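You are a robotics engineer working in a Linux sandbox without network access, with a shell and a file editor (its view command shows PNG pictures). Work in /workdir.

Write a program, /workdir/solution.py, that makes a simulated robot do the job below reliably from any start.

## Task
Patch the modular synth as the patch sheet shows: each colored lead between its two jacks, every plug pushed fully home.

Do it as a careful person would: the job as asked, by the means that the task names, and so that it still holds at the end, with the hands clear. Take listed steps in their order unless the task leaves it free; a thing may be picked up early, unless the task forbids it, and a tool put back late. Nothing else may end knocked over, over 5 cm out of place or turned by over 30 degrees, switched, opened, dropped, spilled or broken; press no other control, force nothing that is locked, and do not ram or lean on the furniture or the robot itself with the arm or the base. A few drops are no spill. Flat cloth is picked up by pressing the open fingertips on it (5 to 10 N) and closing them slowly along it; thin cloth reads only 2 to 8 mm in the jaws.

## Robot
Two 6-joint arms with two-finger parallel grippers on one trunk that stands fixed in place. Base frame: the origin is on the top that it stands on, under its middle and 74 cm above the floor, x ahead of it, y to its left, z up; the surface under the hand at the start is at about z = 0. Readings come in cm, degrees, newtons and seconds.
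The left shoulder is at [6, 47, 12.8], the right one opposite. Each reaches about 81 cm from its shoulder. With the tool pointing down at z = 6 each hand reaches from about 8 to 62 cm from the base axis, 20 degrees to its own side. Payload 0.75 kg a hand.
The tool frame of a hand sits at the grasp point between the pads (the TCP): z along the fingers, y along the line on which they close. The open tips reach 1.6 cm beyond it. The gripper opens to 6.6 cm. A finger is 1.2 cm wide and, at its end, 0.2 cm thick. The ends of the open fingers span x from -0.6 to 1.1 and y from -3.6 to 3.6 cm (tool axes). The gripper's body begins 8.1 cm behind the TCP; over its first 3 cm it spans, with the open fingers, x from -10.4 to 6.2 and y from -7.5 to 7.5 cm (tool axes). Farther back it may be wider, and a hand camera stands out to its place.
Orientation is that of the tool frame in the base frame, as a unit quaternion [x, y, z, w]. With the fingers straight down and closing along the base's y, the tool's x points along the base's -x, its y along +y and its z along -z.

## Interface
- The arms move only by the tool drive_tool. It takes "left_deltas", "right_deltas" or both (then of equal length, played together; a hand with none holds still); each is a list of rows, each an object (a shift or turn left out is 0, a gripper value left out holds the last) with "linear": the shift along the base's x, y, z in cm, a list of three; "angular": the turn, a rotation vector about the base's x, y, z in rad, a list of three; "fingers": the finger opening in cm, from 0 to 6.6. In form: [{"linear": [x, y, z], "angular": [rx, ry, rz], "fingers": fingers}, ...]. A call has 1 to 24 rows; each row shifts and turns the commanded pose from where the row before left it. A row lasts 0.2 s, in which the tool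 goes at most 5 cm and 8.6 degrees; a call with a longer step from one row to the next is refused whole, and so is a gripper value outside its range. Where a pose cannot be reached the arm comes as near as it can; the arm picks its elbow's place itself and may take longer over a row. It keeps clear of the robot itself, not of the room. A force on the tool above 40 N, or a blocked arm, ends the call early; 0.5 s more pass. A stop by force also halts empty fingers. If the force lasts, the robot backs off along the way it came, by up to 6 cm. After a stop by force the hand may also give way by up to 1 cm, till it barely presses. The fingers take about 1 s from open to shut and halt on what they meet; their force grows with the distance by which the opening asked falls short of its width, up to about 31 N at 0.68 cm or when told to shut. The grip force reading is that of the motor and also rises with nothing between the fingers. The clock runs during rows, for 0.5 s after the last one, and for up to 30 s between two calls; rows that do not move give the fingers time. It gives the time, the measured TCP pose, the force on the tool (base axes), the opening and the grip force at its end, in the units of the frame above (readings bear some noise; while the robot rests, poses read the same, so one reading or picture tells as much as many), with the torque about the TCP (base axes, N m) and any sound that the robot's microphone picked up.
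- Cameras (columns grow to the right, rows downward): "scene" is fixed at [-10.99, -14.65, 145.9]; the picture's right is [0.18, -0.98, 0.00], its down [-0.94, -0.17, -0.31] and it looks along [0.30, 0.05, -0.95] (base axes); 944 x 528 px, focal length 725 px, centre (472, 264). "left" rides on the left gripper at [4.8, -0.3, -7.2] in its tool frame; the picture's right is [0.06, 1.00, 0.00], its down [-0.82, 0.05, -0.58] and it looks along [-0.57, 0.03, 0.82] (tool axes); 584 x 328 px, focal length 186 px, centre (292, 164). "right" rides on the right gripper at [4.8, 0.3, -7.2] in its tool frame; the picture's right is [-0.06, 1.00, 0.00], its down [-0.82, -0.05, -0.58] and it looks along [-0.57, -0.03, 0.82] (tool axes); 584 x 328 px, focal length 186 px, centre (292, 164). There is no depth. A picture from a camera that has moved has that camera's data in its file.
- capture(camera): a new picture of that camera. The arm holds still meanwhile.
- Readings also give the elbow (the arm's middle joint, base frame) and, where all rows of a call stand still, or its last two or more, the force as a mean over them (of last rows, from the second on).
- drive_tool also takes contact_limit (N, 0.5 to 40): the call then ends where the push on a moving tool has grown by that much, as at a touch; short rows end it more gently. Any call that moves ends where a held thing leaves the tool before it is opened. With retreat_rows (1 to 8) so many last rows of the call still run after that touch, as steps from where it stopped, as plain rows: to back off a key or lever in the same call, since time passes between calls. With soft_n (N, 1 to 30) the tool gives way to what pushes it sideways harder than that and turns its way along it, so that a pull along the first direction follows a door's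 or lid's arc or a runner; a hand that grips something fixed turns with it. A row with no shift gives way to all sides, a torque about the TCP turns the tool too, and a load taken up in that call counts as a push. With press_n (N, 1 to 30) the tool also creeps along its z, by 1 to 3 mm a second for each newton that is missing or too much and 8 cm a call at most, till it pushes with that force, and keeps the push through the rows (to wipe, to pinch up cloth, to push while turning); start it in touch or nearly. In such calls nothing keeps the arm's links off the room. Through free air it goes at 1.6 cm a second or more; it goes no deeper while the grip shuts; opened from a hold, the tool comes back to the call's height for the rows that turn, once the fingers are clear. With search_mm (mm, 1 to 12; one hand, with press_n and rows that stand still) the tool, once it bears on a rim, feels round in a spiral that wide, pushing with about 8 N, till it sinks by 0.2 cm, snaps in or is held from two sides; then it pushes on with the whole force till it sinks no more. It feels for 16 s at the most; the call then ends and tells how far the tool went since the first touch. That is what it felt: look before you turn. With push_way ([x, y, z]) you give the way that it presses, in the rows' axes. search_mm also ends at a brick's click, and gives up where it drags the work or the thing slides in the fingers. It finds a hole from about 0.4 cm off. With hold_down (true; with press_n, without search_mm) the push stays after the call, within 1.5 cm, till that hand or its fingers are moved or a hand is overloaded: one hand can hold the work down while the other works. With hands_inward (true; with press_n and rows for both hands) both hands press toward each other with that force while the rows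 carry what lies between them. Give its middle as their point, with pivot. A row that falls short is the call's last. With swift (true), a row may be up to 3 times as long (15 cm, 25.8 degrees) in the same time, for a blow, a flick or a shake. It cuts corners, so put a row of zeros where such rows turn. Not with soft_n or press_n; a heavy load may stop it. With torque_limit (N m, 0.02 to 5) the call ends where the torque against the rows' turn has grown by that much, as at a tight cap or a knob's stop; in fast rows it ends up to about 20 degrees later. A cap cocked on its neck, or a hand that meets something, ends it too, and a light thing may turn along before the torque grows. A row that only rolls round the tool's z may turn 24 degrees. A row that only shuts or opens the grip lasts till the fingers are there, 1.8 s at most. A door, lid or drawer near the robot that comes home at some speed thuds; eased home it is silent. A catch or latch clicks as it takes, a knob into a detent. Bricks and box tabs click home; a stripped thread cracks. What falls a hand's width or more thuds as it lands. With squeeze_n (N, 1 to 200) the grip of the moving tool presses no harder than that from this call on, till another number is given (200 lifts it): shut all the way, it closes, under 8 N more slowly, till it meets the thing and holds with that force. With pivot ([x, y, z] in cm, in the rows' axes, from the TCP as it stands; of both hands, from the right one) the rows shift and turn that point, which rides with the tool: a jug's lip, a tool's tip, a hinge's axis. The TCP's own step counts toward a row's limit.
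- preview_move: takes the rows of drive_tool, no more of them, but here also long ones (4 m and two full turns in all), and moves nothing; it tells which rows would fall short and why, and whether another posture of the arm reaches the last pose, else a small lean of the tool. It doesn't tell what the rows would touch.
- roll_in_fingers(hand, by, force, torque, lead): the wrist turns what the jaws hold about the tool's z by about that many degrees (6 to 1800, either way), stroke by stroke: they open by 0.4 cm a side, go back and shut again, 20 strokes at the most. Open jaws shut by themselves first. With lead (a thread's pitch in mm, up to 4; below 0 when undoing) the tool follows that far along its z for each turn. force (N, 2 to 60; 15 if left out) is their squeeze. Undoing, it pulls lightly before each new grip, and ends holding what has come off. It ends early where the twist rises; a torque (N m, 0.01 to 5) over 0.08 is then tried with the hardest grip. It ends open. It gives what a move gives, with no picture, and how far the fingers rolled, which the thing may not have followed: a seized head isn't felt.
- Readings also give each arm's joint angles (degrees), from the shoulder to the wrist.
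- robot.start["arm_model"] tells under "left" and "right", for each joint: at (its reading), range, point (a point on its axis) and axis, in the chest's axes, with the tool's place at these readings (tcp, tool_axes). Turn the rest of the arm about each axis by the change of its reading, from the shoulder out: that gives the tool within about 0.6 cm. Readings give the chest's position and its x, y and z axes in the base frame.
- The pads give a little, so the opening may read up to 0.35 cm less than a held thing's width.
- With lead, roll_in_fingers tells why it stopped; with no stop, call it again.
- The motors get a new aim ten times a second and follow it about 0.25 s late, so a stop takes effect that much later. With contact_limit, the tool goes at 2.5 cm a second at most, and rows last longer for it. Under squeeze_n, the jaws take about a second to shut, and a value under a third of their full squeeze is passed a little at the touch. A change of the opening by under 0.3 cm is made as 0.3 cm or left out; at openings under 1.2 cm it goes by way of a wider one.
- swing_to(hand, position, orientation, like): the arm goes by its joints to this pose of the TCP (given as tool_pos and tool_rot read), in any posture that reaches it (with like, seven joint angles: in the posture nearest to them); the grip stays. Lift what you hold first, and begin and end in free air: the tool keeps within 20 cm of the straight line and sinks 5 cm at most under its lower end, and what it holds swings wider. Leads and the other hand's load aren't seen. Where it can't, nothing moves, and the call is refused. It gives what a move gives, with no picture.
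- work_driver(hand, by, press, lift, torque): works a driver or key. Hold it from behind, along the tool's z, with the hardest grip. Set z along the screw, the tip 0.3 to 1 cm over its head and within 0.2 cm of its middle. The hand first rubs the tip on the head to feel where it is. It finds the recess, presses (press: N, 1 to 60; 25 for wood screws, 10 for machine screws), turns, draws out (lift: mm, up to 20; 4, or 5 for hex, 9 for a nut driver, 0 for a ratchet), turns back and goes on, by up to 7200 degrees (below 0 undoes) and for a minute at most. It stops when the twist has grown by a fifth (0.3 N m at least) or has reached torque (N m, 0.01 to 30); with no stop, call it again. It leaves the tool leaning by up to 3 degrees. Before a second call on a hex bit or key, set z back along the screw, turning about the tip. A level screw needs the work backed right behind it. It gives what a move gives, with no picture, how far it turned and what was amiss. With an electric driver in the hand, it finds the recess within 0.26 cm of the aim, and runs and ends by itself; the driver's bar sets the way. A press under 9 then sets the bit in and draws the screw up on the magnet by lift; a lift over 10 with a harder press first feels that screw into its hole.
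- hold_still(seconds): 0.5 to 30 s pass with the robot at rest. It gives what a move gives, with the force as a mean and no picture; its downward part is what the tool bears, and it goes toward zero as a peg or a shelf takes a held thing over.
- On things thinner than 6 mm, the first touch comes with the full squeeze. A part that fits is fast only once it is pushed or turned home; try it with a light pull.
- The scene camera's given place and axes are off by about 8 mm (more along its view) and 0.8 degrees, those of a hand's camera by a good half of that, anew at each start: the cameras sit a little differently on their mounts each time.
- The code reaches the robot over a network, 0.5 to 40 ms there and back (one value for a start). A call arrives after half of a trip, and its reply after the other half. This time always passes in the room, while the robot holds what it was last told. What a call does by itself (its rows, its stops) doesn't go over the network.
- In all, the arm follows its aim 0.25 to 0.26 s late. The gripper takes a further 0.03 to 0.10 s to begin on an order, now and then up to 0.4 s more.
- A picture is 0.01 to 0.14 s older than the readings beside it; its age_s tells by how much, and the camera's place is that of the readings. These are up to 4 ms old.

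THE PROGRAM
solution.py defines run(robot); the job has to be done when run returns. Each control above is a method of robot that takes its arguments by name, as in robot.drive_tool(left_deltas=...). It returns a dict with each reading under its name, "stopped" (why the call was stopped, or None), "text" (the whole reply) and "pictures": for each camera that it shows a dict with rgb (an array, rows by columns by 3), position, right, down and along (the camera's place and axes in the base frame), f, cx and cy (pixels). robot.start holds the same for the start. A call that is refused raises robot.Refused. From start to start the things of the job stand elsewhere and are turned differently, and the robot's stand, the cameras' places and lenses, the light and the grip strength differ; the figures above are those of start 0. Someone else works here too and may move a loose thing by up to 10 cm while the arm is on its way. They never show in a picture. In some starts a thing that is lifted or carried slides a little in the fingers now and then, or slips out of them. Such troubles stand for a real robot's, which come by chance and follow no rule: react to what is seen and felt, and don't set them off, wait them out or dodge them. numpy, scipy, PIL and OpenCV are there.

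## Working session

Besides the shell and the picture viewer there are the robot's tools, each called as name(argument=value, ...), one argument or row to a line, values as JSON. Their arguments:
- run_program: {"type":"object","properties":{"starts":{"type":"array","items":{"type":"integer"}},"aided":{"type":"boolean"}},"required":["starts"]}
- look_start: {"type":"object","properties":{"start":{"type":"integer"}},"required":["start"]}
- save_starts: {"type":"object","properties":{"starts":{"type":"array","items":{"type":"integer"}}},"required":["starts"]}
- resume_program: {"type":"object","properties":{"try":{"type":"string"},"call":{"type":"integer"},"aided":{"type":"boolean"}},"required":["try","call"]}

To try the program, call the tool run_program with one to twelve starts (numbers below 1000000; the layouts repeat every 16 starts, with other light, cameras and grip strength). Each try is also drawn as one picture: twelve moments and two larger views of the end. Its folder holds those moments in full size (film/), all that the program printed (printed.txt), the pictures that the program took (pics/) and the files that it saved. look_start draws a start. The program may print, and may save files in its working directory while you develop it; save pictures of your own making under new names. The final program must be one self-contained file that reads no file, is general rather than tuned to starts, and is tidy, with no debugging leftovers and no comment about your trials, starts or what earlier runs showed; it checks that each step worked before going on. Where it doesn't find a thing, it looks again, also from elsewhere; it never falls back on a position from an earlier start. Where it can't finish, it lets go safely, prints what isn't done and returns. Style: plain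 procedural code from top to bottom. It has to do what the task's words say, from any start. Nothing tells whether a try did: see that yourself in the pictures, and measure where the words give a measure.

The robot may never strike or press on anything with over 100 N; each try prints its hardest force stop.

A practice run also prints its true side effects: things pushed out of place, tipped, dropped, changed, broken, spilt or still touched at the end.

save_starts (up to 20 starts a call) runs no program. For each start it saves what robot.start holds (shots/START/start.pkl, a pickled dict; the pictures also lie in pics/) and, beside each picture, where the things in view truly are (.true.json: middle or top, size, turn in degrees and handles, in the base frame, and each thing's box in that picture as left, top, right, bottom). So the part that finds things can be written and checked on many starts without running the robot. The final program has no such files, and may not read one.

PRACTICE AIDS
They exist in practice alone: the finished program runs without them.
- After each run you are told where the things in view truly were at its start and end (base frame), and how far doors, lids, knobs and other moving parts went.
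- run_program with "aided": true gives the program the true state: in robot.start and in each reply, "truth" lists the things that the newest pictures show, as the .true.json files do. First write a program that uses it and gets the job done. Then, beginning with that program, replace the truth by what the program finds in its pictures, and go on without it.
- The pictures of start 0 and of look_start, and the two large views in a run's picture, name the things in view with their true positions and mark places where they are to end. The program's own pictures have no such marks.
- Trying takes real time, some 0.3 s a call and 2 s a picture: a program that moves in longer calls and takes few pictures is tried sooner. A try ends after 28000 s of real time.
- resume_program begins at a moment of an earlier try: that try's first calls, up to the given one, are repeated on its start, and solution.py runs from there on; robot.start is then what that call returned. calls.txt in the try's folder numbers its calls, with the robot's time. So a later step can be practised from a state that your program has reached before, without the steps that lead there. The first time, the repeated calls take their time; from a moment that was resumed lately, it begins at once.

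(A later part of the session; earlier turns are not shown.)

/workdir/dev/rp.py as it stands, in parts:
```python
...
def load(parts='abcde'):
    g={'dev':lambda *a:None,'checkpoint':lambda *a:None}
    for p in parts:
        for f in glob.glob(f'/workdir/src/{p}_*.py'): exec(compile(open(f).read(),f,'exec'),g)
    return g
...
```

View /workdir/runs/034_start106/film.png

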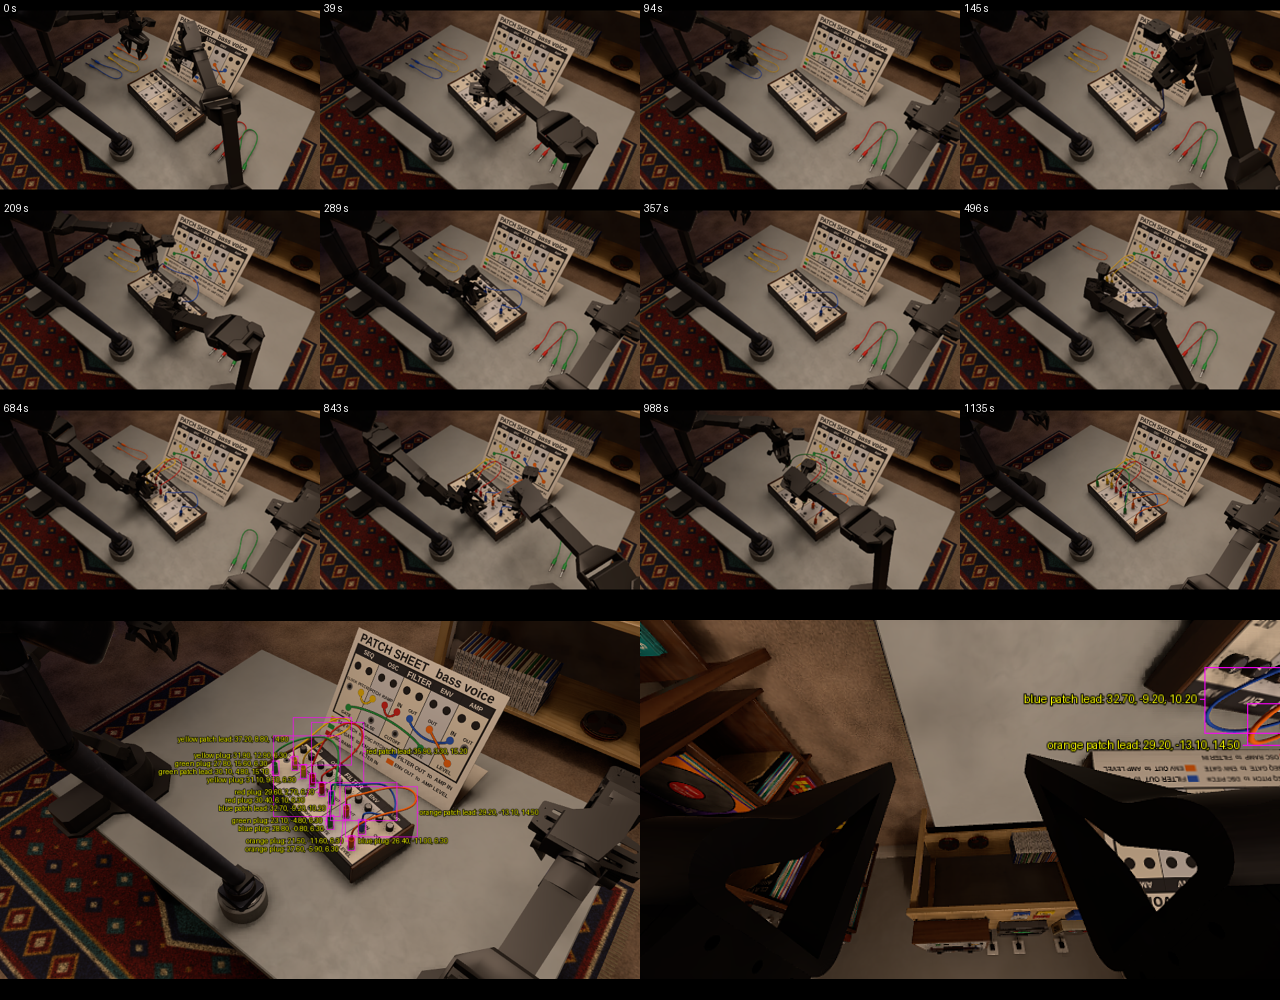

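```bash
cd /workdir && cat > chk.py <<'EOF'
import numpy as np
J={'yellow':[(-1.2,12.25),(-1.2,8.75)],'red':[(-1.2,5.25),(-1.2,1.75)],'blue':[(-1.2,-1.75),(-1.2,-12.25)],'orange':[(-1.2,-7),(-5.8,-14)],'green':[(-5.8,14),(-5.8,-7)]}
def check(name,synth,plugs):
    x,y,yaw=synth; a=np.radians(yaw+90); R=np.array([[np.cos(a),-np.sin(a)],[np.sin(a),np.cos(a)]])
    worst=0
    for c,ps in zip(('yellow','green','red','blue','orange'),np.reshape(plugs,(5,2,2))):
        loc=(ps-[x,y])@R; j=np.array(J[c])
        worst=max(worst,min(np.linalg.norm(loc-j,axis=1).max(),np.linalg.norm(loc-j[::-1],axis=1).max()))
    print(name,'farthest plug from its jack: %.2f cm'%worst)
if __name__=='__main__':
    check(100,(30.3,6.1,-94),[29.7,14.9,29.9,18.4,24.1,-.5,25.4,20.5,29.2,7.9,29.4,11.4,28.3,-6,29,4.5,23.6,-7.5,28.7,-.8])
    check(101,(30.2,-6.3,-106),[31.6,2.4,32.5,5.8,22.7,-11.4,28.6,8.7,29.6,-4.3,30.6,-1,25.6,-17.7,28.6,-7.7,20.7,-18.1,27.1,-12.7])
    check(102,(31.7,-11.6,-101),[32.2,-2.8,32.9,.6,24.6,-17.4,28.7,3.2,30.8,-9.7,31.5,-6.2,28.1,-23.4,30.1,-13.1,23.2,-24.2,29.1,-18.3])
    check(103,(29.6,1.5,-81),[27,9.9,26.5,13.4,25,-6.4,21.6,14.4,28.1,3,27.6,6.5,30.4,-10.8,28.7,-.4,26.1,-13.3,29.5,-5.6])
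    check(104,(30.5,-6.4,-105),[31.6,2.4,32.5,5.8,23.1,-11.7,28.5,8.6,29.8,-4.4,30.7,-1,26.2,-17.9,28.9,-7.8,21.3,-18.4,27.5,-12.8])
    check(105,(30,-.4,-89),[28.7,8.4,28.6,11.9,24.4,-7.5,24,13.5,28.8,1.4,28.7,4.9,29.1,-12.6,28.9,-2.1,24.5,-14.5,29,-7.4])
    check(106,(30.3,.7,-103),[31.1,9.5,31.9,12.9,23.1,-4.8,27.8,15.6,29.6,2.7,30.4,6.1,26.4,-11,28.8,-.8,21.5,-11.6,27.6,-5.9])
    check(107,(31.4,-5.5,-90),[30.2,3.2,30.2,6.7,25.6,-12.5,25.6,8.5,30.2,-3.8,30.2,-.3,30.2,-17.8,30.2,-7.3,25.6,-19.5,30.2,-12.5])
EOF
python3 chk.py; ls runs/034_start106/pics | head -8; ls runs/034_start106/pics | wc -l; grep capture runs/034_start106/calls.txt | sed -n 18,75p | tr '\n' ';'; cat runs/034_start106/pics/$(ls runs/034_start106/pics | grep json | sed -n 30p); cat mont.py
```

```text
100 farthest plug from its jack: 0.10 cm
101 farthest plug from its jack: 0.15 cm
102 farthest plug from its jack: 0.14 cm
103 farthest plug from its jack: 0.09 cm
104 farthest plug from its jack: 0.06 cm
105 farthest plug from its jack: 0.11 cm
106 farthest plug from its jack: 0.09 cm
107 farthest plug from its jack: 0.05 cm
000_left.json
000_left.png
000_right.json
000_right.png
000_scene.json
000_scene.png
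004_left.json
004_left.png
458
38 58.6 s capture;41 75.7 s capture;43 77.1 s capture;45 81.2 s capture;47 82.5 s capture;49 87.9 s capture;51 89.6 s capture;55 93.9 s capture;57 95.3 s capture;62 113.3 s capture;64 117.1 s capture;66 119.3 s capture;71 123.2 s capture;75 127.4 s capture;77 128.8 s capture;86 157.8 s capture;88 160.8 s capture;90 163.1 s capture;95 177.2 s capture;97 180.4 s capture;99 182.7 s capture;106 188.1 s capture;110 192.3 s capture;112 193.7 s capture;114 197.6 s capture;116 199.4 s capture;118 200.9 s capture;120 202.3 s capture;122 203.7 s capture;127 208.7 s capture;132 213.7 s capture;137 218.6 s capture;147 229.0 s capture;153 239.3 s capture;155 240.9 s capture;157 242.4 s capture;159 243.9 s capture;161 245.5 s capture;166 250.5 s capture;171 255.4 s capture;176 260.3 s capture;185 270.3 s capture;187 271.9 s capture;189 273.5 s capture;191 275.1 s capture;196 280.1 s capture;201 285.0 s capture;206 289.9 s capture;217 301.4 s capture;222 307.2 s capture;235 320.8 s capture;240 333.1 s capture;255 347.8 s capture;259 355.6 s capture;261 356.9 s capture;263 362.1 s capture;265 363.8 s capture;269 368.1 s capture;{"position": [15.49, -5.2, 19.11], "right": [-0.9969, -0.0447, 0.0652], "down": [0.0631, 0.0462, 0.997], "along": [-0.0476, 0.998, -0.0432], "f": 186.4, "cx": 292.0, "cy": 164.0, "age_s": 0.05}import cv2, numpy as np, sys
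def mont(files, out, cols=2, scale=1.0, labels=None):
    ims=[cv2.imread(f) if isinstance(f,str) else f for f in files]
    ims=[cv2.resize(i,None,fx=scale,fy=scale,interpolation=cv2.INTER_AREA if scale<1 else cv2.INTER_CUBIC) for i in ims]
    h=max(i.shape[0] for i in ims); w=max(i.shape[1] for i in ims)
    rows=(len(ims)+cols-1)//cols
    M=np.zeros((h*rows,w*cols,3),np.uint8)
    for k,i in enumerate(ims):
        i=i.copy()
        lab=labels[k] if labels else (files[k].split('/')[-1] if isinstance(files[k],str) else str(k))
        cv2.putText(i,lab,(4,14),cv2.FONT_HERSHEY_SIMPLEX,0.45,(0,255,255),1)
        M[(k//cols)*h:(k//cols)*h+i.shape[0],(k%cols)*w:(k%cols)*w+i.shape[1]]=i
    cv2.imwrite(out,M)
if __name__=='__main__':
    mont(sys.argv[4:],sys.argv[1],int(sys.argv[2]),float(sys.argv[3]))
```

```bash
cd /workdir && F=$(ls runs/034_start106/pics/*.png | awk -F/ '{split($4,a,"_"); if (a[1]+0>=46 && a[1]+0<=124) print}') && python3 mont.py v/m.png 4 0.6 $F && echo $F | tr ' ' '\n' | wc -l
```

```text
21
```

View /workdir/v/m.png

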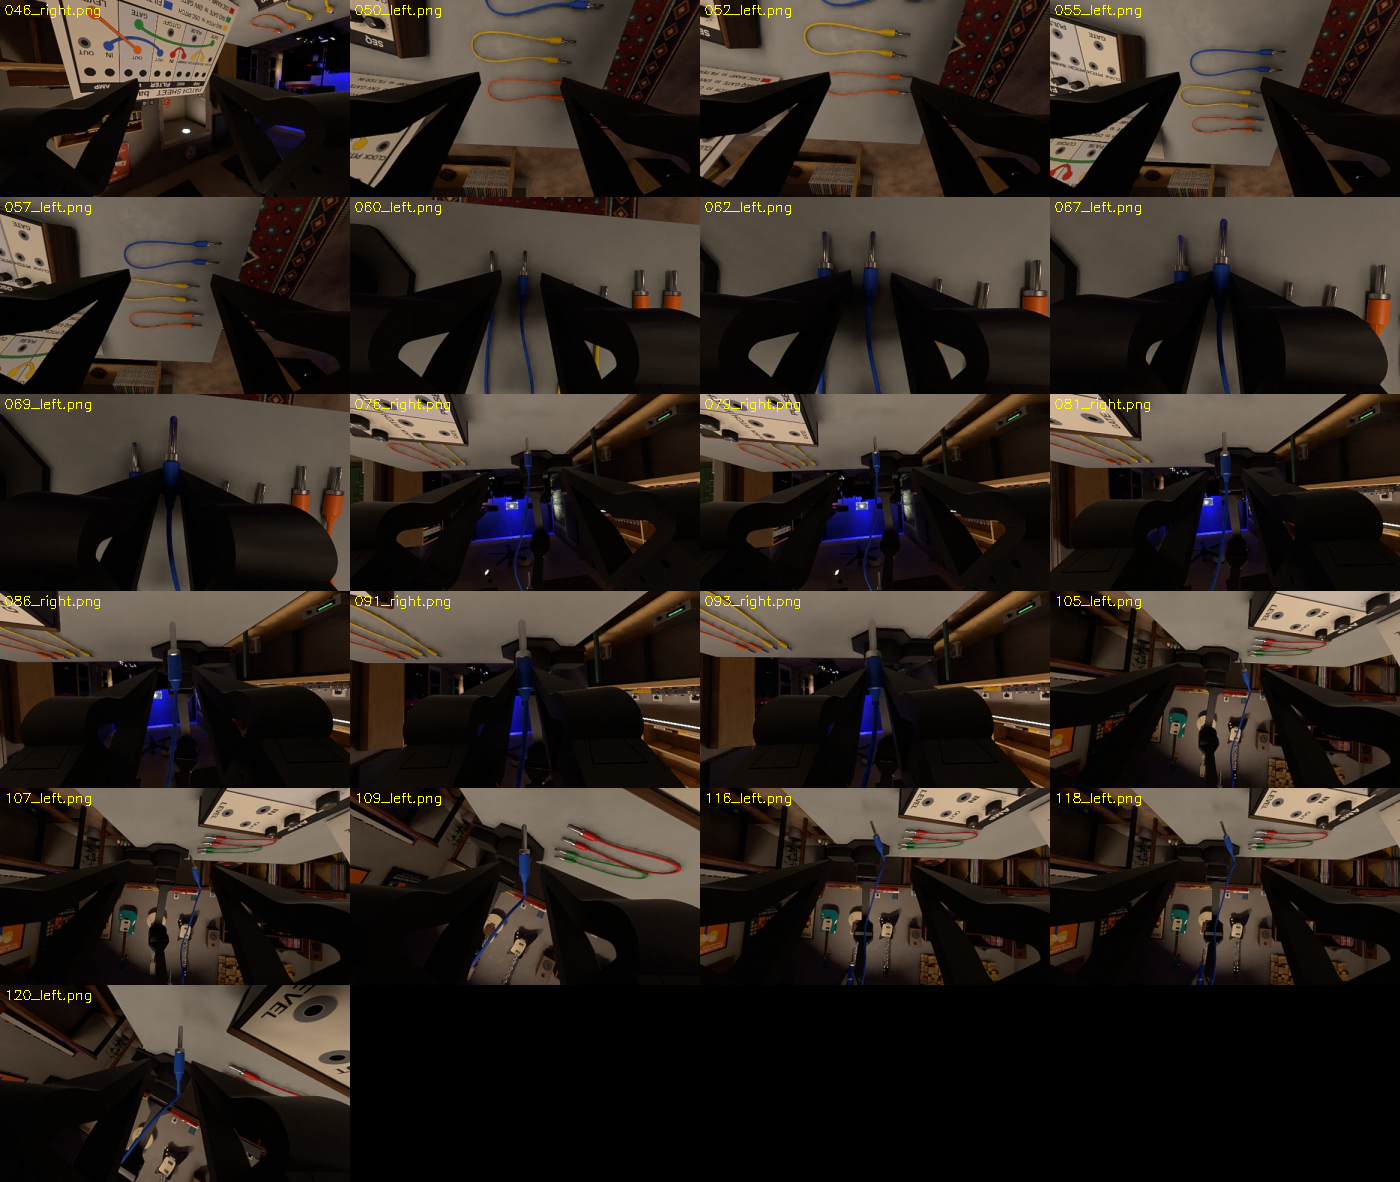

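```bash
cd /workdir && cat > story.py <<'EOF'
# python3 story.py RUN : one letter per picture (capital = left hand): W = looking along the lane, D = looking down from high, p = other
import sys,glob,json,numpy as np,itertools
for d in sorted(glob.glob('/workdir/runs/%s_*'%sys.argv[1])):
    seq=[]
    for f in sorted(glob.glob(d+'/pics/*.json'),key=lambda f:int(f.split('/')[-1].split('_')[0])):
        n,cam=f.split('/')[-1][:-5].split('_')[:2]
        if int(n)<47: continue
        j=json.load(open(f)); p=np.array(j['position']); a=np.array(j['along'])
        k='w' if abs(a[1])>.93 and p[0]<24 and abs(a[2])<.2 and (p[1]*a[1]<0 or abs(p[1])<3) else 'd' if p[2]>24 and a[2]<-.5 else 'p'
        seq.append((k.upper() if cam=='left' else k,n))
    print(d[-8:],' '.join('%s%d'%(k,len(g))+('@'+g[0][1] if k in 'wW' else '') for k,g in ((k,list(g)) for k,g in itertools.groupby(seq,key=lambda s:s[0]))))
EOF
python3 story.py 034
```

```text
start100 D4 P4 w7@074 p3 P7 p9 P2 D2 P4 w7@228 p3 P7 p9 P2 D4 d4 p4 W3@392 P3 p8 P10 p2 D2 P4 w8@539 p3 P7 p10 P2 d2 p4 W3@685 P3 p8 P11 p2 P3 p3
start101 p1 D4 P4 w2@077 p4 P9 p9 P2 D2 P4 w5@227 p3 P7 p10 P2 D4 d4 p4 W4@391 P3 p7 P9 p2 D2 P4 w4@528 p3 P9 p10 P2 d2 p4 W5@677 P4 p8 D1 P9 p2 P3 p3
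start102 D2 P4 w3@069 p3 P9 p9 P2 D2 P4 w5@226 p3 P7 p10 P2 D4 d4 p4 W5@384 P3 p7 P10 p2 D2 P4 w4@526 p3 P12 p9 P2 d2 p4 W4@689 P1 W1@704 P4 p7 P10 p2 P3 p3
start103 D4 P4 w3@078 p3 P7 p9 P2 D2 P4 w3@222 p1 w1@231 p3 P7 p11 P2 D4 d4 p4 W3@386 P3 p7 P9 p2 D2 P4 w5@526 p3 w1@551 p1 w2@561 p3 w3@582 p3 P10 p9 P2 d2 p4 W3@726 P3 p9 D1 P8 p2 P3 p3
start104 p1 D4 P4 w3@077 p3 P7 p9 P2 D2 P4 w3@220 p3 P9 p10 P2 D4 d4 p4 W4@385 P3 p7 D1 P11 p2 D2 P4 w3@539 p3 P8 p9 P2 d2 p4 W5@680 P4 p7 D1 P8 p2 P3 p3
start105 p1 D4 P4 w4@078 p3 P7 d1 p10 P2 D2 P4 w5@234 p3 P7 p9 P2 D4 d4 p4 W6@389 P3 p10 P11 p2 D2 P4 w3@555 p3 P7 p9 P2 d2 p4 W2@686 P6 p7 D1 P8 p2 P3 p3
start106 D4 P4 w3@076 p3 W2@105 P1 W2@116 P4 p9 P18 p2 D2 P4 w4@311 p1 w3@332 p3 P7 p9 P2 D4 d4 p4 W3@481 P3 p10 P10 p2 D2 P4 w5@636 p5 P8 p14 P2 d2 p4 W3@798 P3 p7 D1 P13 p2 P3 p3
start107 D4 P4 w3@076 p3 P8 p10 P2 D2 P4 w3@233 p3 P7 d1 p12 P2 D4 d4 p4 W6@404 P3 p7 P12 p2 D2 P4 w2@558 p4 P9 p11 P2 d2 p4 W7@712 P4 p8 D1 P9 p2 P3 p3
```

run_program(
  starts=[108,109,110,111,112,113,114,115],
  aided=false,
)

```text
start 108: the program ran to its end; ended at 1078 s after 820 calls; force stops 0; side effects: none; picture: runs/035_start108/film.png
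truly, at the start (base frame, cm): yellow patch lead middle [40.2, 30.9, 0.6]; yellow plug middle [38.0, 43.7, 0.7], turned 180.0 degrees; yellow plug middle [42.4, 43.8, 0.7], turned 175.0 degrees; green patch lead middle [38.7, -44.8, 0.6]; green plug middle [25.8, -46.9, 0.7], turned -90.0 degrees; green plug middle [25.8, -42.6, 0.7], turned -94.0 degrees; red patch lead middle [38.4, -32.9, 0.6]; red plug middle [25.8, -36.0, 0.7], turned -86.0 degrees; red plug middle [25.4, -31.7, 0.7], turned -90.0 degrees; blue patch lead middle [26.2, 31.3, 0.6]; blue plug middle [27.6, 44.2, 0.7], turned 165.0 degrees; blue plug middle [31.7, 43.1, 0.7], turned 160.0 degrees; orange patch lead middle [50.4, 33.0, 0.6]; orange plug middle [45.6, 45.1, 0.7], turned -168.0 degrees; orange plug middle [49.9, 46.0, 0.7], turned -173.0 degrees; modular synth middle [33.6, 0.7, 3.8], turned -94.0 degrees
truly, at the end (base frame, cm): yellow patch lead middle [39.1, 9.4, 14.6]; yellow plug middle [33.0, 9.6, 6.3], turned -73.0 degrees; yellow plug middle [33.2, 13.1, 6.3], turned -62.0 degrees; green patch lead middle [32.8, 4.7, 14.9]; green plug middle [27.3, -5.8, 6.3], turned -6.0 degrees; green plug middle [28.8, 15.1, 6.3], turned -65.0 degrees; red patch lead middle [38.6, 4.5, 15.3]; red plug middle [32.5, 2.6, 6.3], turned -47.0 degrees; red plug middle [32.8, 6.1, 6.3], turned -44.0 degrees; blue patch lead middle [37.8, -7.5, 14.9]; blue plug middle [31.5, -11.4, 6.3], turned -56.0 degrees; blue plug middle [32.3, -0.9, 6.3], turned -65.0 degrees; orange patch lead middle [34.3, -12.6, 15.7]; orange plug middle [26.8, -12.8, 6.3], turned -63.0 degrees; orange plug middle [31.9, -6.1, 6.3], turned -72.0 degrees

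start 109: the program ran to its end; ended at 1111 s after 868 calls; force stops 0; side effects: none; picture: runs/035_start109/film.png
truly, at the start (base frame, cm): yellow patch lead middle [40.2, 25.9, 0.5]; yellow plug middle [38.0, 38.7, 0.7], turned 180.0 degrees; yellow plug middle [42.1, 38.7, 0.7], turned 178.0 degrees; green patch lead middle [36.7, -50.9, 0.6]; green plug middle [23.8, -52.3, 0.7], turned -93.0 degrees; green plug middle [24.0, -48.0, 0.7], turned -98.0 degrees; red patch lead middle [37.1, -41.2, 0.6]; red plug middle [24.4, -44.3, 0.7], turned -86.0 degrees; red plug middle [24.0, -40.0, 0.7], turned -90.0 degrees; blue patch lead middle [24.9, 26.4, 0.6]; blue plug middle [27.9, 39.1, 0.7], turned 157.0 degrees; blue plug middle [31.9, 37.5, 0.7], turned 153.0 degrees; orange patch lead middle [45.5, 28.9, 0.7]; orange plug middle [48.7, 41.5, 0.7], turned 155.0 degrees; orange plug middle [52.7, 39.7, 0.7], turned 151.0 degrees; modular synth middle [31.1, -10.4, 3.8], turned -91.0 degrees
truly, at the end (base frame, cm): yellow patch lead middle [36.4, -0.4, 14.8]; yellow plug middle [30.2, -1.6, 6.3], turned -32.0 degrees; yellow plug middle [30.2, 1.9, 6.3], turned -56.0 degrees; green patch lead middle [30.5, -6.6, 14.3]; green plug middle [25.2, -17.2, 6.3], turned -2.0 degrees; green plug middle [25.7, 3.7, 6.3], turned -71.0 degrees; red patch lead middle [36.4, -7.0, 14.4]; red plug middle [30.0, -8.6, 6.3], turned -43.0 degrees; red plug middle [30.1, -5.1, 6.3], turned -53.0 degrees; blue patch lead middle [35.7, -18.5, 14.8]; blue plug middle [29.6, -22.6, 6.3], turned -56.0 degrees; blue plug middle [29.9, -12.1, 6.3], turned -62.0 degrees; orange patch lead middle [32.6, -23.4, 15.7]; orange plug middle [25.0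, -24.2, 6.3], turned -47.0 degrees; orange plug middle [29.8, -17.4, 6.3], turned -104.0 degrees; modular synth middle [31.1, -10.4, 3.8], turned -91.0 degrees

start 110: the program ran to its end; ended at 998 s after 779 calls; force stops 0; side effects: none; picture: runs/035_start110/film.png
truly, at the start (base frame, cm): yellow patch lead middle [40.2, 30.9, 0.6]; yellow plug middle [38.0, 43.7, 0.7], turned 180.0 degrees; yellow plug middle [42.4, 43.8, 0.7], turned 176.0 degrees; green patch lead middle [36.0, -49.9, 0.6]; green plug middle [24.3, -44.2, 0.7], turned -110.0 degrees; red patch lead middle [36.2, -31.0, 0.6]; red plug middle [23.8, -35.1, 0.7], turned -81.0 degrees; red plug middle [23.1, -30.8, 0.7], turned -86.0 degrees; blue patch lead middle [29.3, 32.0, 0.6]; blue plug middle [24.9, 44.3, 0.7], turned -170.0 degrees; blue plug middle [29.2, 45.1, 0.7], turned -174.0 degrees; orange patch lead middle [49.9, 33.1, 0.6]; orange plug middle [46.7, 45.8, 0.7], turned -176.0 degrees; orange plug middle [51.1, 46.1, 0.7], turned -180.0 degrees; modular synth middle [32.8, -3.2, 3.8], turned -94.0 degrees; patch sheet middle [57.2, -4.4, 13.3], turned -88.0 degrees
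truly, at the end (base frame, cm): yellow patch lead middle [38.4, 7.4, 15.0]; yellow plug middle [32.2, 5.6, 6.3], turned -49.0 degrees; yellow plug middle [32.4, 9.1, 6.3], turned -45.0 degrees; green patch lead middle [32.2, 0.7, 14.6]; green plug middle [26.5, -9.8, 6.3], turned -10.0 degrees; green plug middle [27.9, 11.2, 6.3], turned -73.0 degrees; red patch lead middle [37.9, 0.5, 15.2]; red plug middle [31.7, -1.4, 6.3], turned -48.0 degrees; red plug middle [31.9, 2.1, 6.3], turned -50.0 degrees; blue patch lead middle [37.4, -11.0, 14.5]; blue plug middle [30.8, -15.3, 6.3], turned -39.0 degrees; blue plug middle [31.5, -4.8, 6.3], turned -71.0 degrees; orange patch lead middle [33.2, -16.9, 15.8]; orange plug middle [26.1, -16.8, 6.3], turned -70.0 degrees; orange plug middle [31.1, -10.1, 6.3], turned -85.0 degrees

start 111: the program ran to its end; ended at 1002 s after 782 calls; force stops 0; side effects: none; picture: runs/035_start111/film.png
truly, at the start (base frame, cm): yellow patch lead middle [40.2, 25.9, 0.6]; yellow plug middle [38.0, 38.7, 0.7], turned 180.0 degrees; yellow plug middle [42.4, 38.8, 0.7], turned 176.0 degrees; green patch lead middle [36.8, -51.1, 0.6]; green plug middle [23.8, -53.0, 0.7], turned -91.0 degrees; green plug middle [24.0, -49.0, 0.7], turned -92.0 degrees; red patch lead middle [35.5, -44.2, 0.4]; red plug middle [23.2, -39.9, 0.7], turned -120.0 degrees; red plug middle [25.5, -35.8, 0.7], turned -126.0 degrees; blue patch lead middle [27.1, 26.1, 0.6]; blue plug middle [28.5, 39.1, 0.7], turned 165.0 degrees; blue plug middle [32.7, 38.0, 0.7], turned 160.0 degrees; orange patch lead middle [50.4, 27.2, 0.6]; orange plug middle [47.1, 39.8, 0.7], turned -175.0 degrees; orange plug middle [51.5, 40.2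, 0.7], turned -179.0 degrees; modular synth middle [31.5, -11.5, 3.8], turned -76.0 degrees
truly, at the end (base frame, cm): yellow patch lead middle [33.9, -0.7, 15.0]; yellow plug middle [28.2, -3.3, 6.3], turned -35.0 degrees; yellow plug middle [27.3, 0.1, 6.3], turned -55.0 degrees; green patch lead middle [30.0, -8.1, 14.3]; green plug middle [27.7, -19.7, 6.3], turned 14.0 degrees; green plug middle [22.5, 0.6, 6.3], turned -63.0 degrees; red patch lead middle [35.8, -7.2, 14.5]; red plug middle [29.9, -10.1, 6.3], turned -31.0 degrees; red plug middle [29.1, -6.7, 6.3], turned -59.0 degrees; blue patch lead middle [38.2, -18.1, 14.9]; blue plug middle [33.4, -23.7, 6.3], turned -31.0 degrees; blue plug middle [30.8, -13.5, 6.3], turned -66.0 degrees; orange patch lead middle [36.0, -24.4, 16.1]; orange plug middle [29.4, -26.5, 6.3], turned -45.0 degrees; orange plug middle [32.1, -18.6, 6.3], turned -70.0 degrees; modular synth middle [31.5, -11.5, 3.8], turned -76.0 degrees
truly, parts that move: yellow mailer tuck flap turns from 90 (shut) to 0 (open) degrees: -0 at the start, -0 to -0 on the way, -0 at the end

start 112: the program ran to its end; ended at 991 s after 779 calls; force stops 0; side effects: none; picture: runs/035_start112/film.png
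truly, at the start (base frame, cm): yellow patch lead middle [40.0, 25.9, 0.8]; yellow plug middle [38.0, 38.7, 0.7], turned -180.0 degrees; yellow plug middle [42.1, 38.7, 0.7], turned 179.0 degrees; green patch lead middle [35.7, -48.3, 0.4]; green plug middle [23.8, -53.6, 0.7], turned -75.0 degrees; green plug middle [22.7, -49.7, 0.7], turned -74.0 degrees; red patch lead middle [36.3, -43.0, 0.6]; red plug middle [23.4, -45.4, 0.7], turned -90.0 degrees; red plug middle [23.4, -40.6, 0.7], turned -99.0 degrees; blue patch lead middle [29.9, 24.5, 0.6]; blue plug middle [30.5, 37.5, 0.7], turned 168.0 degrees; blue plug middle [34.7, 36.6, 0.7], turned 164.0 degrees; orange patch lead middle [43.9, 23.8, 0.5]; orange plug middle [46.5, 36.6, 0.7], turned 158.0 degrees; orange plug middle [50.5, 35.0, 0.7], turned 155.0 degrees; modular synth middle [31.3, -9.3, 3.8], turned -100.0 degrees
truly, at the end (base frame, cm): yellow patch lead middle [37.6, -0.9, 15.3]; yellow plug middle [31.6, -0.5, 6.3], turned -61.0 degrees; yellow plug middle [32.2, 3.0, 6.3], turned -64.0 degrees; green patch lead middle [31.3, -5.6, 14.7]; green plug middle [24.4, -15.2, 6.3], turned 15.0 degrees; green plug middle [28.0, 5.5, 6.3], turned -43.0 degrees; red patch lead middle [36.6, -6.0, 15.4]; red plug middle [30.4, -7.4, 6.3], turned -70.0 degrees; red plug middle [31.0, -3.9, 6.3], turned -45.0 degrees; blue patch lead middle [34.6, -17.9, 15.1]; blue plug middle [28.0, -21.2, 6.3], turned -63.0 degrees; blue plug middle [29.8, -10.8, 6.3], turned -75.0 degrees; orange patch lead middle [30.6, -22.6, 15.9]; orange plug middle [23.2, -22.1, 6.3], turned -50.0 degrees; orange plug middle [28.9, -16.0, 6.3], turned -83.0 degrees

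start 113: the program ran to its end; ended at 1094 s after 839 calls; force stops 0; side effects: none; picture: runs/035_start113/film.png
truly, at the start (base frame, cm): yellow patch lead middle [40.2, 25.9, 0.6]; yellow plug middle [38.0, 38.7, 0.7], turned 180.0 degrees; yellow plug middle [42.4, 38.8, 0.7], turned 175.0 degrees; green patch lead middle [37.1, -51.2, 0.6]; green plug middle [24.3, -53.8, 0.7], turned -88.0 degrees; green plug middle [24.1, -49.5, 0.7], turned -92.0 degrees; red patch lead middle [37.7, -40.7, 0.6]; red plug middle [24.9, -43.0, 0.7], turned -89.0 degrees; red plug middle [24.8, -38.7, 0.7], turned -94.0 degrees; blue patch lead middle [31.7, 28.7, 0.6]; blue plug middle [30.0, 41.6, 0.7], turned 178.0 degrees; blue plug middle [34.4, 41.5, 0.7], turned 174.0 degrees; orange patch lead middle [50.5, 27.1, 0.6]; orange plug middle [47.4, 39.8, 0.7], turned -176.0 degrees; orange plug middle [51.7, 40.1, 0.7], turned 180.0 degrees; modular synth middle [32.5, -9.1, 3.8], turned -90.0 degrees
truly, at the end (base frame, cm): yellow patch lead middle [37.5, 0.4, 14.9]; yellow plug middle [31.4, -0.4, 6.3], turned -52.0 degrees; yellow plug middle [31.4, 3.1, 6.3], turned -57.0 degrees; green patch lead middle [31.4, -6.0, 15.4]; green plug middle [26.7, -16.1, 6.3], turned -33.0 degrees; green plug middle [26.8, 4.9, 6.3], turned -38.0 degrees; red patch lead middle [37.5, -5.6, 14.9]; red plug middle [31.3, -7.4, 6.3], turned -47.0 degrees; red plug middle [31.4, -3.9, 6.3], turned -45.0 degrees; blue patch lead middle [37.2, -16.7, 15.3]; blue plug middle [31.3, -21.4, 6.3], turned -40.0 degrees; blue plug middle [31.3, -10.9, 6.3], turned -66.0 degrees; orange patch lead middle [33.5, -22.6, 16.4]; orange plug middle [26.7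, -23.1, 6.3], turned -56.0 degrees; orange plug middle [31.3, -16.1, 6.3], turned -78.0 degrees

start 114: the program ran to its end; ended at 1020 s after 799 calls; force stops 0; side effects: none; picture: runs/035_start114/film.png
truly, at the start (base frame, cm): yellow patch lead middle [39.9, 25.9, 0.4]; yellow plug middle [37.8, 38.7, 0.7], turned -180.0 degrees; yellow plug middle [41.9, 38.7, 0.7], turned -180.0 degrees; green patch lead middle [36.3, -54.1, 0.6]; green plug middle [23.3, -53.2, 0.7], turned -103.0 degrees; green plug middle [24.2, -49.0, 0.7], turned -107.0 degrees; red patch lead middle [37.1, -37.3, 0.6]; red plug middle [24.4, -40.0, 0.7], turned -88.0 degrees; red plug middle [24.2, -35.6, 0.7], turned -92.0 degrees; blue patch lead middle [15.7, 29.7, 0.6]; blue plug middle [21.6, 41.3, 0.7], turned 143.0 degrees; blue plug middle [25.1, 38.7, 0.7], turned 139.0 degrees; orange patch lead middle [44.6, 28.6, 0.8]; orange plug middle [51.2, 39.8, 0.7], turned 155.0 degrees; modular synth middle [31.7, -10.1, 3.8], turned -88.0 degrees; patch sheet middle [58.0, -6.2, 13.3], turned -92.0 degrees
truly, at the end (base frame, cm): yellow patch lead middle [36.4, -1.0, 14.6]; yellow plug middle [30.2, -1.4, 6.3], turned -41.0 degrees; yellow plug middle [30.1, 2.1, 6.3], turned -50.0 degrees; green patch lead middle [30.8, -6.4, 14.5]; green plug middle [26.1, -17.3, 6.3], turned -1.0 degrees; green plug middle [25.5, 3.7, 6.3], turned -67.0 degrees; red patch lead middle [36.5, -6.3, 14.9]; red plug middle [30.4, -8.4, 6.3], turned -38.0 degrees; red plug middle [30.3, -4.9, 6.3], turned -45.0 degrees; blue patch lead middle [36.7, -17.9, 15.1]; blue plug middle [30.9, -22.4, 6.3], turned -47.0 degrees; blue plug middle [30.6, -11.9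, 6.3], turned -67.0 degrees; orange patch lead middle [33.2, -23.2, 16.3]; orange plug middle [26.4, -24.3, 6.3], turned -57.0 degrees; orange plug middle [30.7, -17.2, 6.3], turned -81.0 degrees

start 115: the program ran to its end; ended at 1016 s after 785 calls; force stops 0; side effects: none; picture: runs/035_start115/film.png
truly, at the start (base frame, cm): yellow patch lead middle [39.2, 40.9, 0.7]; yellow plug middle [37.8, 53.7, 0.7], turned 180.0 degrees; yellow plug middle [41.9, 53.7, 0.7], turned 178.0 degrees; green patch lead middle [36.8, -37.5, 0.6]; green plug middle [23.8, -38.0, 0.7], turned -97.0 degrees; green plug middle [24.3, -33.7, 0.7], turned -101.0 degrees; red patch lead middle [38.4, -26.7, 0.6]; red plug middle [25.3, -26.9, 0.7], turned -99.0 degrees; red plug middle [25.9, -22.6, 0.7], turned -103.0 degrees; blue patch lead middle [30.5, 41.2, 0.6]; blue plug middle [27.8, 54.0, 0.7], turned -177.0 degrees; blue plug middle [32.1, 54.2, 0.7], turned 179.0 degrees; orange patch lead middle [41.5, 40.4, 0.7]; orange plug middle [46.2, 52.6, 0.7], turned 147.0 degrees; orange plug middle [49.8, 50.4, 0.7], turned 148.0 degrees; modular synth middle [33.5, 8.1, 3.8], turned -86.0 degrees
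truly, at the end (base frame, cm): yellow patch lead middle [37.5, 16.7, 15.1]; yellow plug middle [31.7, 16.7, 6.3], turned -47.0 degrees; yellow plug middle [31.5, 20.2, 6.3], turned -40.0 degrees; green patch lead middle [32.1, 11.9, 15.1]; green plug middle [28.1, 0.7, 6.3], turned -5.0 degrees; green plug middle [26.8, 21.7, 6.3], turned -58.0 degrees; red patch lead middle [37.9, 12.4, 15.4]; red plug middle [32.2, 9.7, 6.3], turned -35.0 degrees; red plug middle [31.9, 13.2, 6.3], turned -36.0 degrees; blue patch lead middle [38.9, 0.7, 14.8]; blue plug middle [33.1, -4.2, 6.3], turned -33.0 degrees; blue plug middle [32.4, 6.3, 6.3], turned -61.0 degrees; orange patch lead middle [36.1, -5.0, 15.6]; orange plug middle [28.6, -6.3, 6.3], turned -37.0 degrees; orange plug middle [32.7, 1.0, 6.3], turned -71.0 degrees
```

```bash
cd /workdir && cmp solution.py old/final_1.py && for d in runs/035_*; do echo "$d: $(wc -c < $d/printed.txt) bytes printed"; done; python3 - <<'EOF'
from chk import check
check(108,(33.6,.7,-94),[33,9.6,33.2,13.1,27.3,-5.8,28.8,15.1,32.5,2.6,32.8,6.1,31.5,-11.4,32.3,-.9,26.8,-12.8,31.9,-6.1])
check(109,(31.1,-10.4,-91),[30.2,-1.6,30.2,1.9,25.2,-17.2,25.7,3.7,30,-8.6,30.1,-5.1,29.6,-22.6,29.9,-12.1,25,-24.2,29.8,-17.4])
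check(110,(32.8,-3.2,-94),[32.2,5.6,32.4,9.1,26.5,-9.8,27.9,11.2,31.7,-1.4,31.9,2.1,30.8,-15.3,31.5,-4.8,26.1,-16.8,31.1,-10.1])
check(111,(31.5,-11.5,-76),[28.2,-3.3,27.3,.1,27.7,-19.7,22.5,.6,29.9,-10.1,29.1,-6.7,33.4,-23.7,30.8,-13.5,29.4,-26.5,32.1,-18.6])
check(112,(31.3,-9.3,-100),[31.6,-.5,32.2,3,24.4,-15.2,28,5.5,30.4,-7.4,31,-3.9,28,-21.2,29.8,-10.8,23.2,-22.1,28.9,-16])
check(113,(32.5,-9.1,-90),[31.4,-.4,31.4,3.1,26.7,-16.1,26.8,4.9,31.3,-7.4,31.4,-3.9,31.3,-21.4,31.3,-10.9,26.7,-23.1,31.3,-16.1])
check(114,(31.7,-10.1,-88),[30.2,-1.4,30.1,2.1,26.1,-17.3,25.5,3.7,30.4,-8.4,30.3,-4.9,30.9,-22.4,30.6,-11.9,26.4,-24.3,30.7,-17.2])
check(115,(33.5,8.1,-86),[31.7,16.7,31.5,20.2,28.1,.7,26.8,21.7,32.2,9.7,31.9,13.2,33.1,-4.2,32.4,6.3,28.6,-6.3,32.7,1])
EOF
python3 story.py 035; python3 mont.py v/m.png 2 0.75 $(for s in 108 109 111 113; do ls runs/035_start$s/film/11_*; done)
```

```text
runs/035_start108: 0 bytes printed
runs/035_start109: 0 bytes printed
runs/035_start110: 0 bytes printed
runs/035_start111: 0 bytes printed
runs/035_start112: 0 bytes printed
runs/035_start113: 0 bytes printed
runs/035_start114: 0 bytes printed
runs/035_start115: 0 bytes printed
108 farthest plug from its jack: 0.11 cm
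109 farthest plug from its jack: 0.15 cm
110 farthest plug from its jack: 0.10 cm
111 farthest plug from its jack: 0.14 cm
112 farthest plug from its jack: 0.05 cm
113 farthest plug from its jack: 0.11 cm
114 farthest plug from its jack: 0.09 cm
115 farthest plug from its jack: 0.10 cm
start108 p1 D4 P4 w3@078 p3 P10 p11 P2 D2 P4 w4@248 p1 w3@271 p3 P7 p12 P2 D4 d4 p4 W4@435 P3 p7 P9 p2 D2 P4 w3@567 p3 w4@589 p3 P11 p9 P2 d2 p4 W4@741 P3 p8 D1 P8 p2 P3 p3
start109 D2 P4 w3@069 p3 P22 p10 P2 D2 P4 w3@292 p3 P8 p10 P2 D4 d4 p4 W8@450 P3 p7 P12 p2 D2 P4 w3@615 p3 P9 p15 P2 d2 p4 W10@786 P4 p7 P9 p2 P3 p3
start110 D4 P4 w3@077 p3 P8 p10 P2 D2 P4 w4@233 p3 P11 p11 P2 D4 d4 p4 W5@421 P3 p7 P10 p2 D2 P4 w4@560 p3 P8 p9 P2 d2 p4 W6@697 P3 p7 D1 P9 p2 P3 p3
start111 D2 P4 w3@070 p3 P10 p9 P2 D2 P4 w3@236 p1 w1@247 p3 P9 p9 P2 D4 d4 p4 W5@401 P3 p8 P12 p2 D2 P4 w3@562 p3 P7 p11 P2 d2 p4 W8@704 P3 p7 P9 p2 P3 p3
start112 D1 P4 w3@067 p3 P7 p11 P2 D2 P4 w2@221 p1 w1@228 p3 P7 p9 P2 D4 d4 p4 W7@376 P3 p8 P9 p2 D2 P4 w3@525 p3 P9 p11 P2 d2 p4 W8@680 P3 p10 P10 p2 P3 p3
start113 D1 P4 w3@066 p3 P7 d1 p9 P2 D2 P4 w3@218 p3 P8 p9 P2 D4 d4 p4 W2@372 P5 W3@397 P3 p9 P12 p2 D2 P4 w3@557 p4 P12 p9 P2 d2 p4 W5@726 P5 p5 w2@770 p4 P8 p9 P5 p3
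start114 D2 P4 w3@068 p3 P9 p9 P2 D2 P4 w3@224 p3 P12 p14 P2 D4 d4 p4 W6@412 P3 p8 P10 p2 D2 P4 w4@564 p3 P7 p9 P2 d2 p4 W8@697 P4 p7 P14 p2 P3 p3
start115 D2 P4 w5@074 p3 P7 p9 P2 D2 P4 w3@223 p5 P7 p18 P2 D4 d4 p4 W4@417 P3 p9 P10 p2 D2 P4 w4@569 p3 P7 p11 P2 d2 p4 W3@715 P3 p7 P10 p2 P3 p3
```

View /workdir/v/m.png

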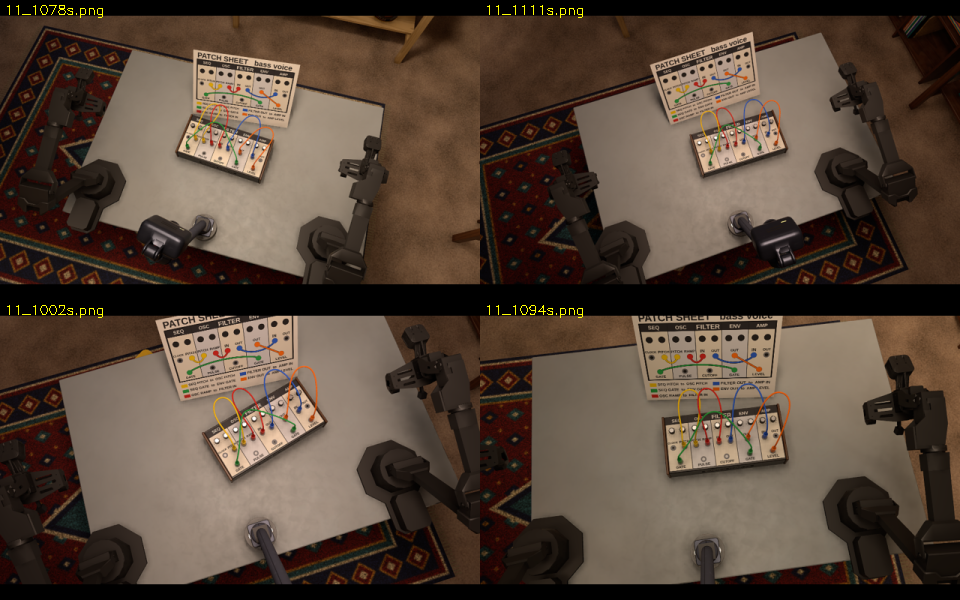

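```bash
cd /workdir && pics(){ ls runs/$1/pics/*.png | awk -F/ -v a=$2 -v b=$3 '{split($4,x,"_"); if (x[1]+0>=a && x[1]+0<=b) print}'; }; python3 mont.py v/m.png 5 0.5 $(pics 035_start113 734 790) $(pics 035_start113 370 412); python3 mont.py v/m2.png 5 0.5 $(pics 034_start103 532 600) $(pics 035_start108 570 610);  python3 mont.py v/m3.png 5 0.5 $(pics 035_start109 84 200)
```

```text
(no output)
```

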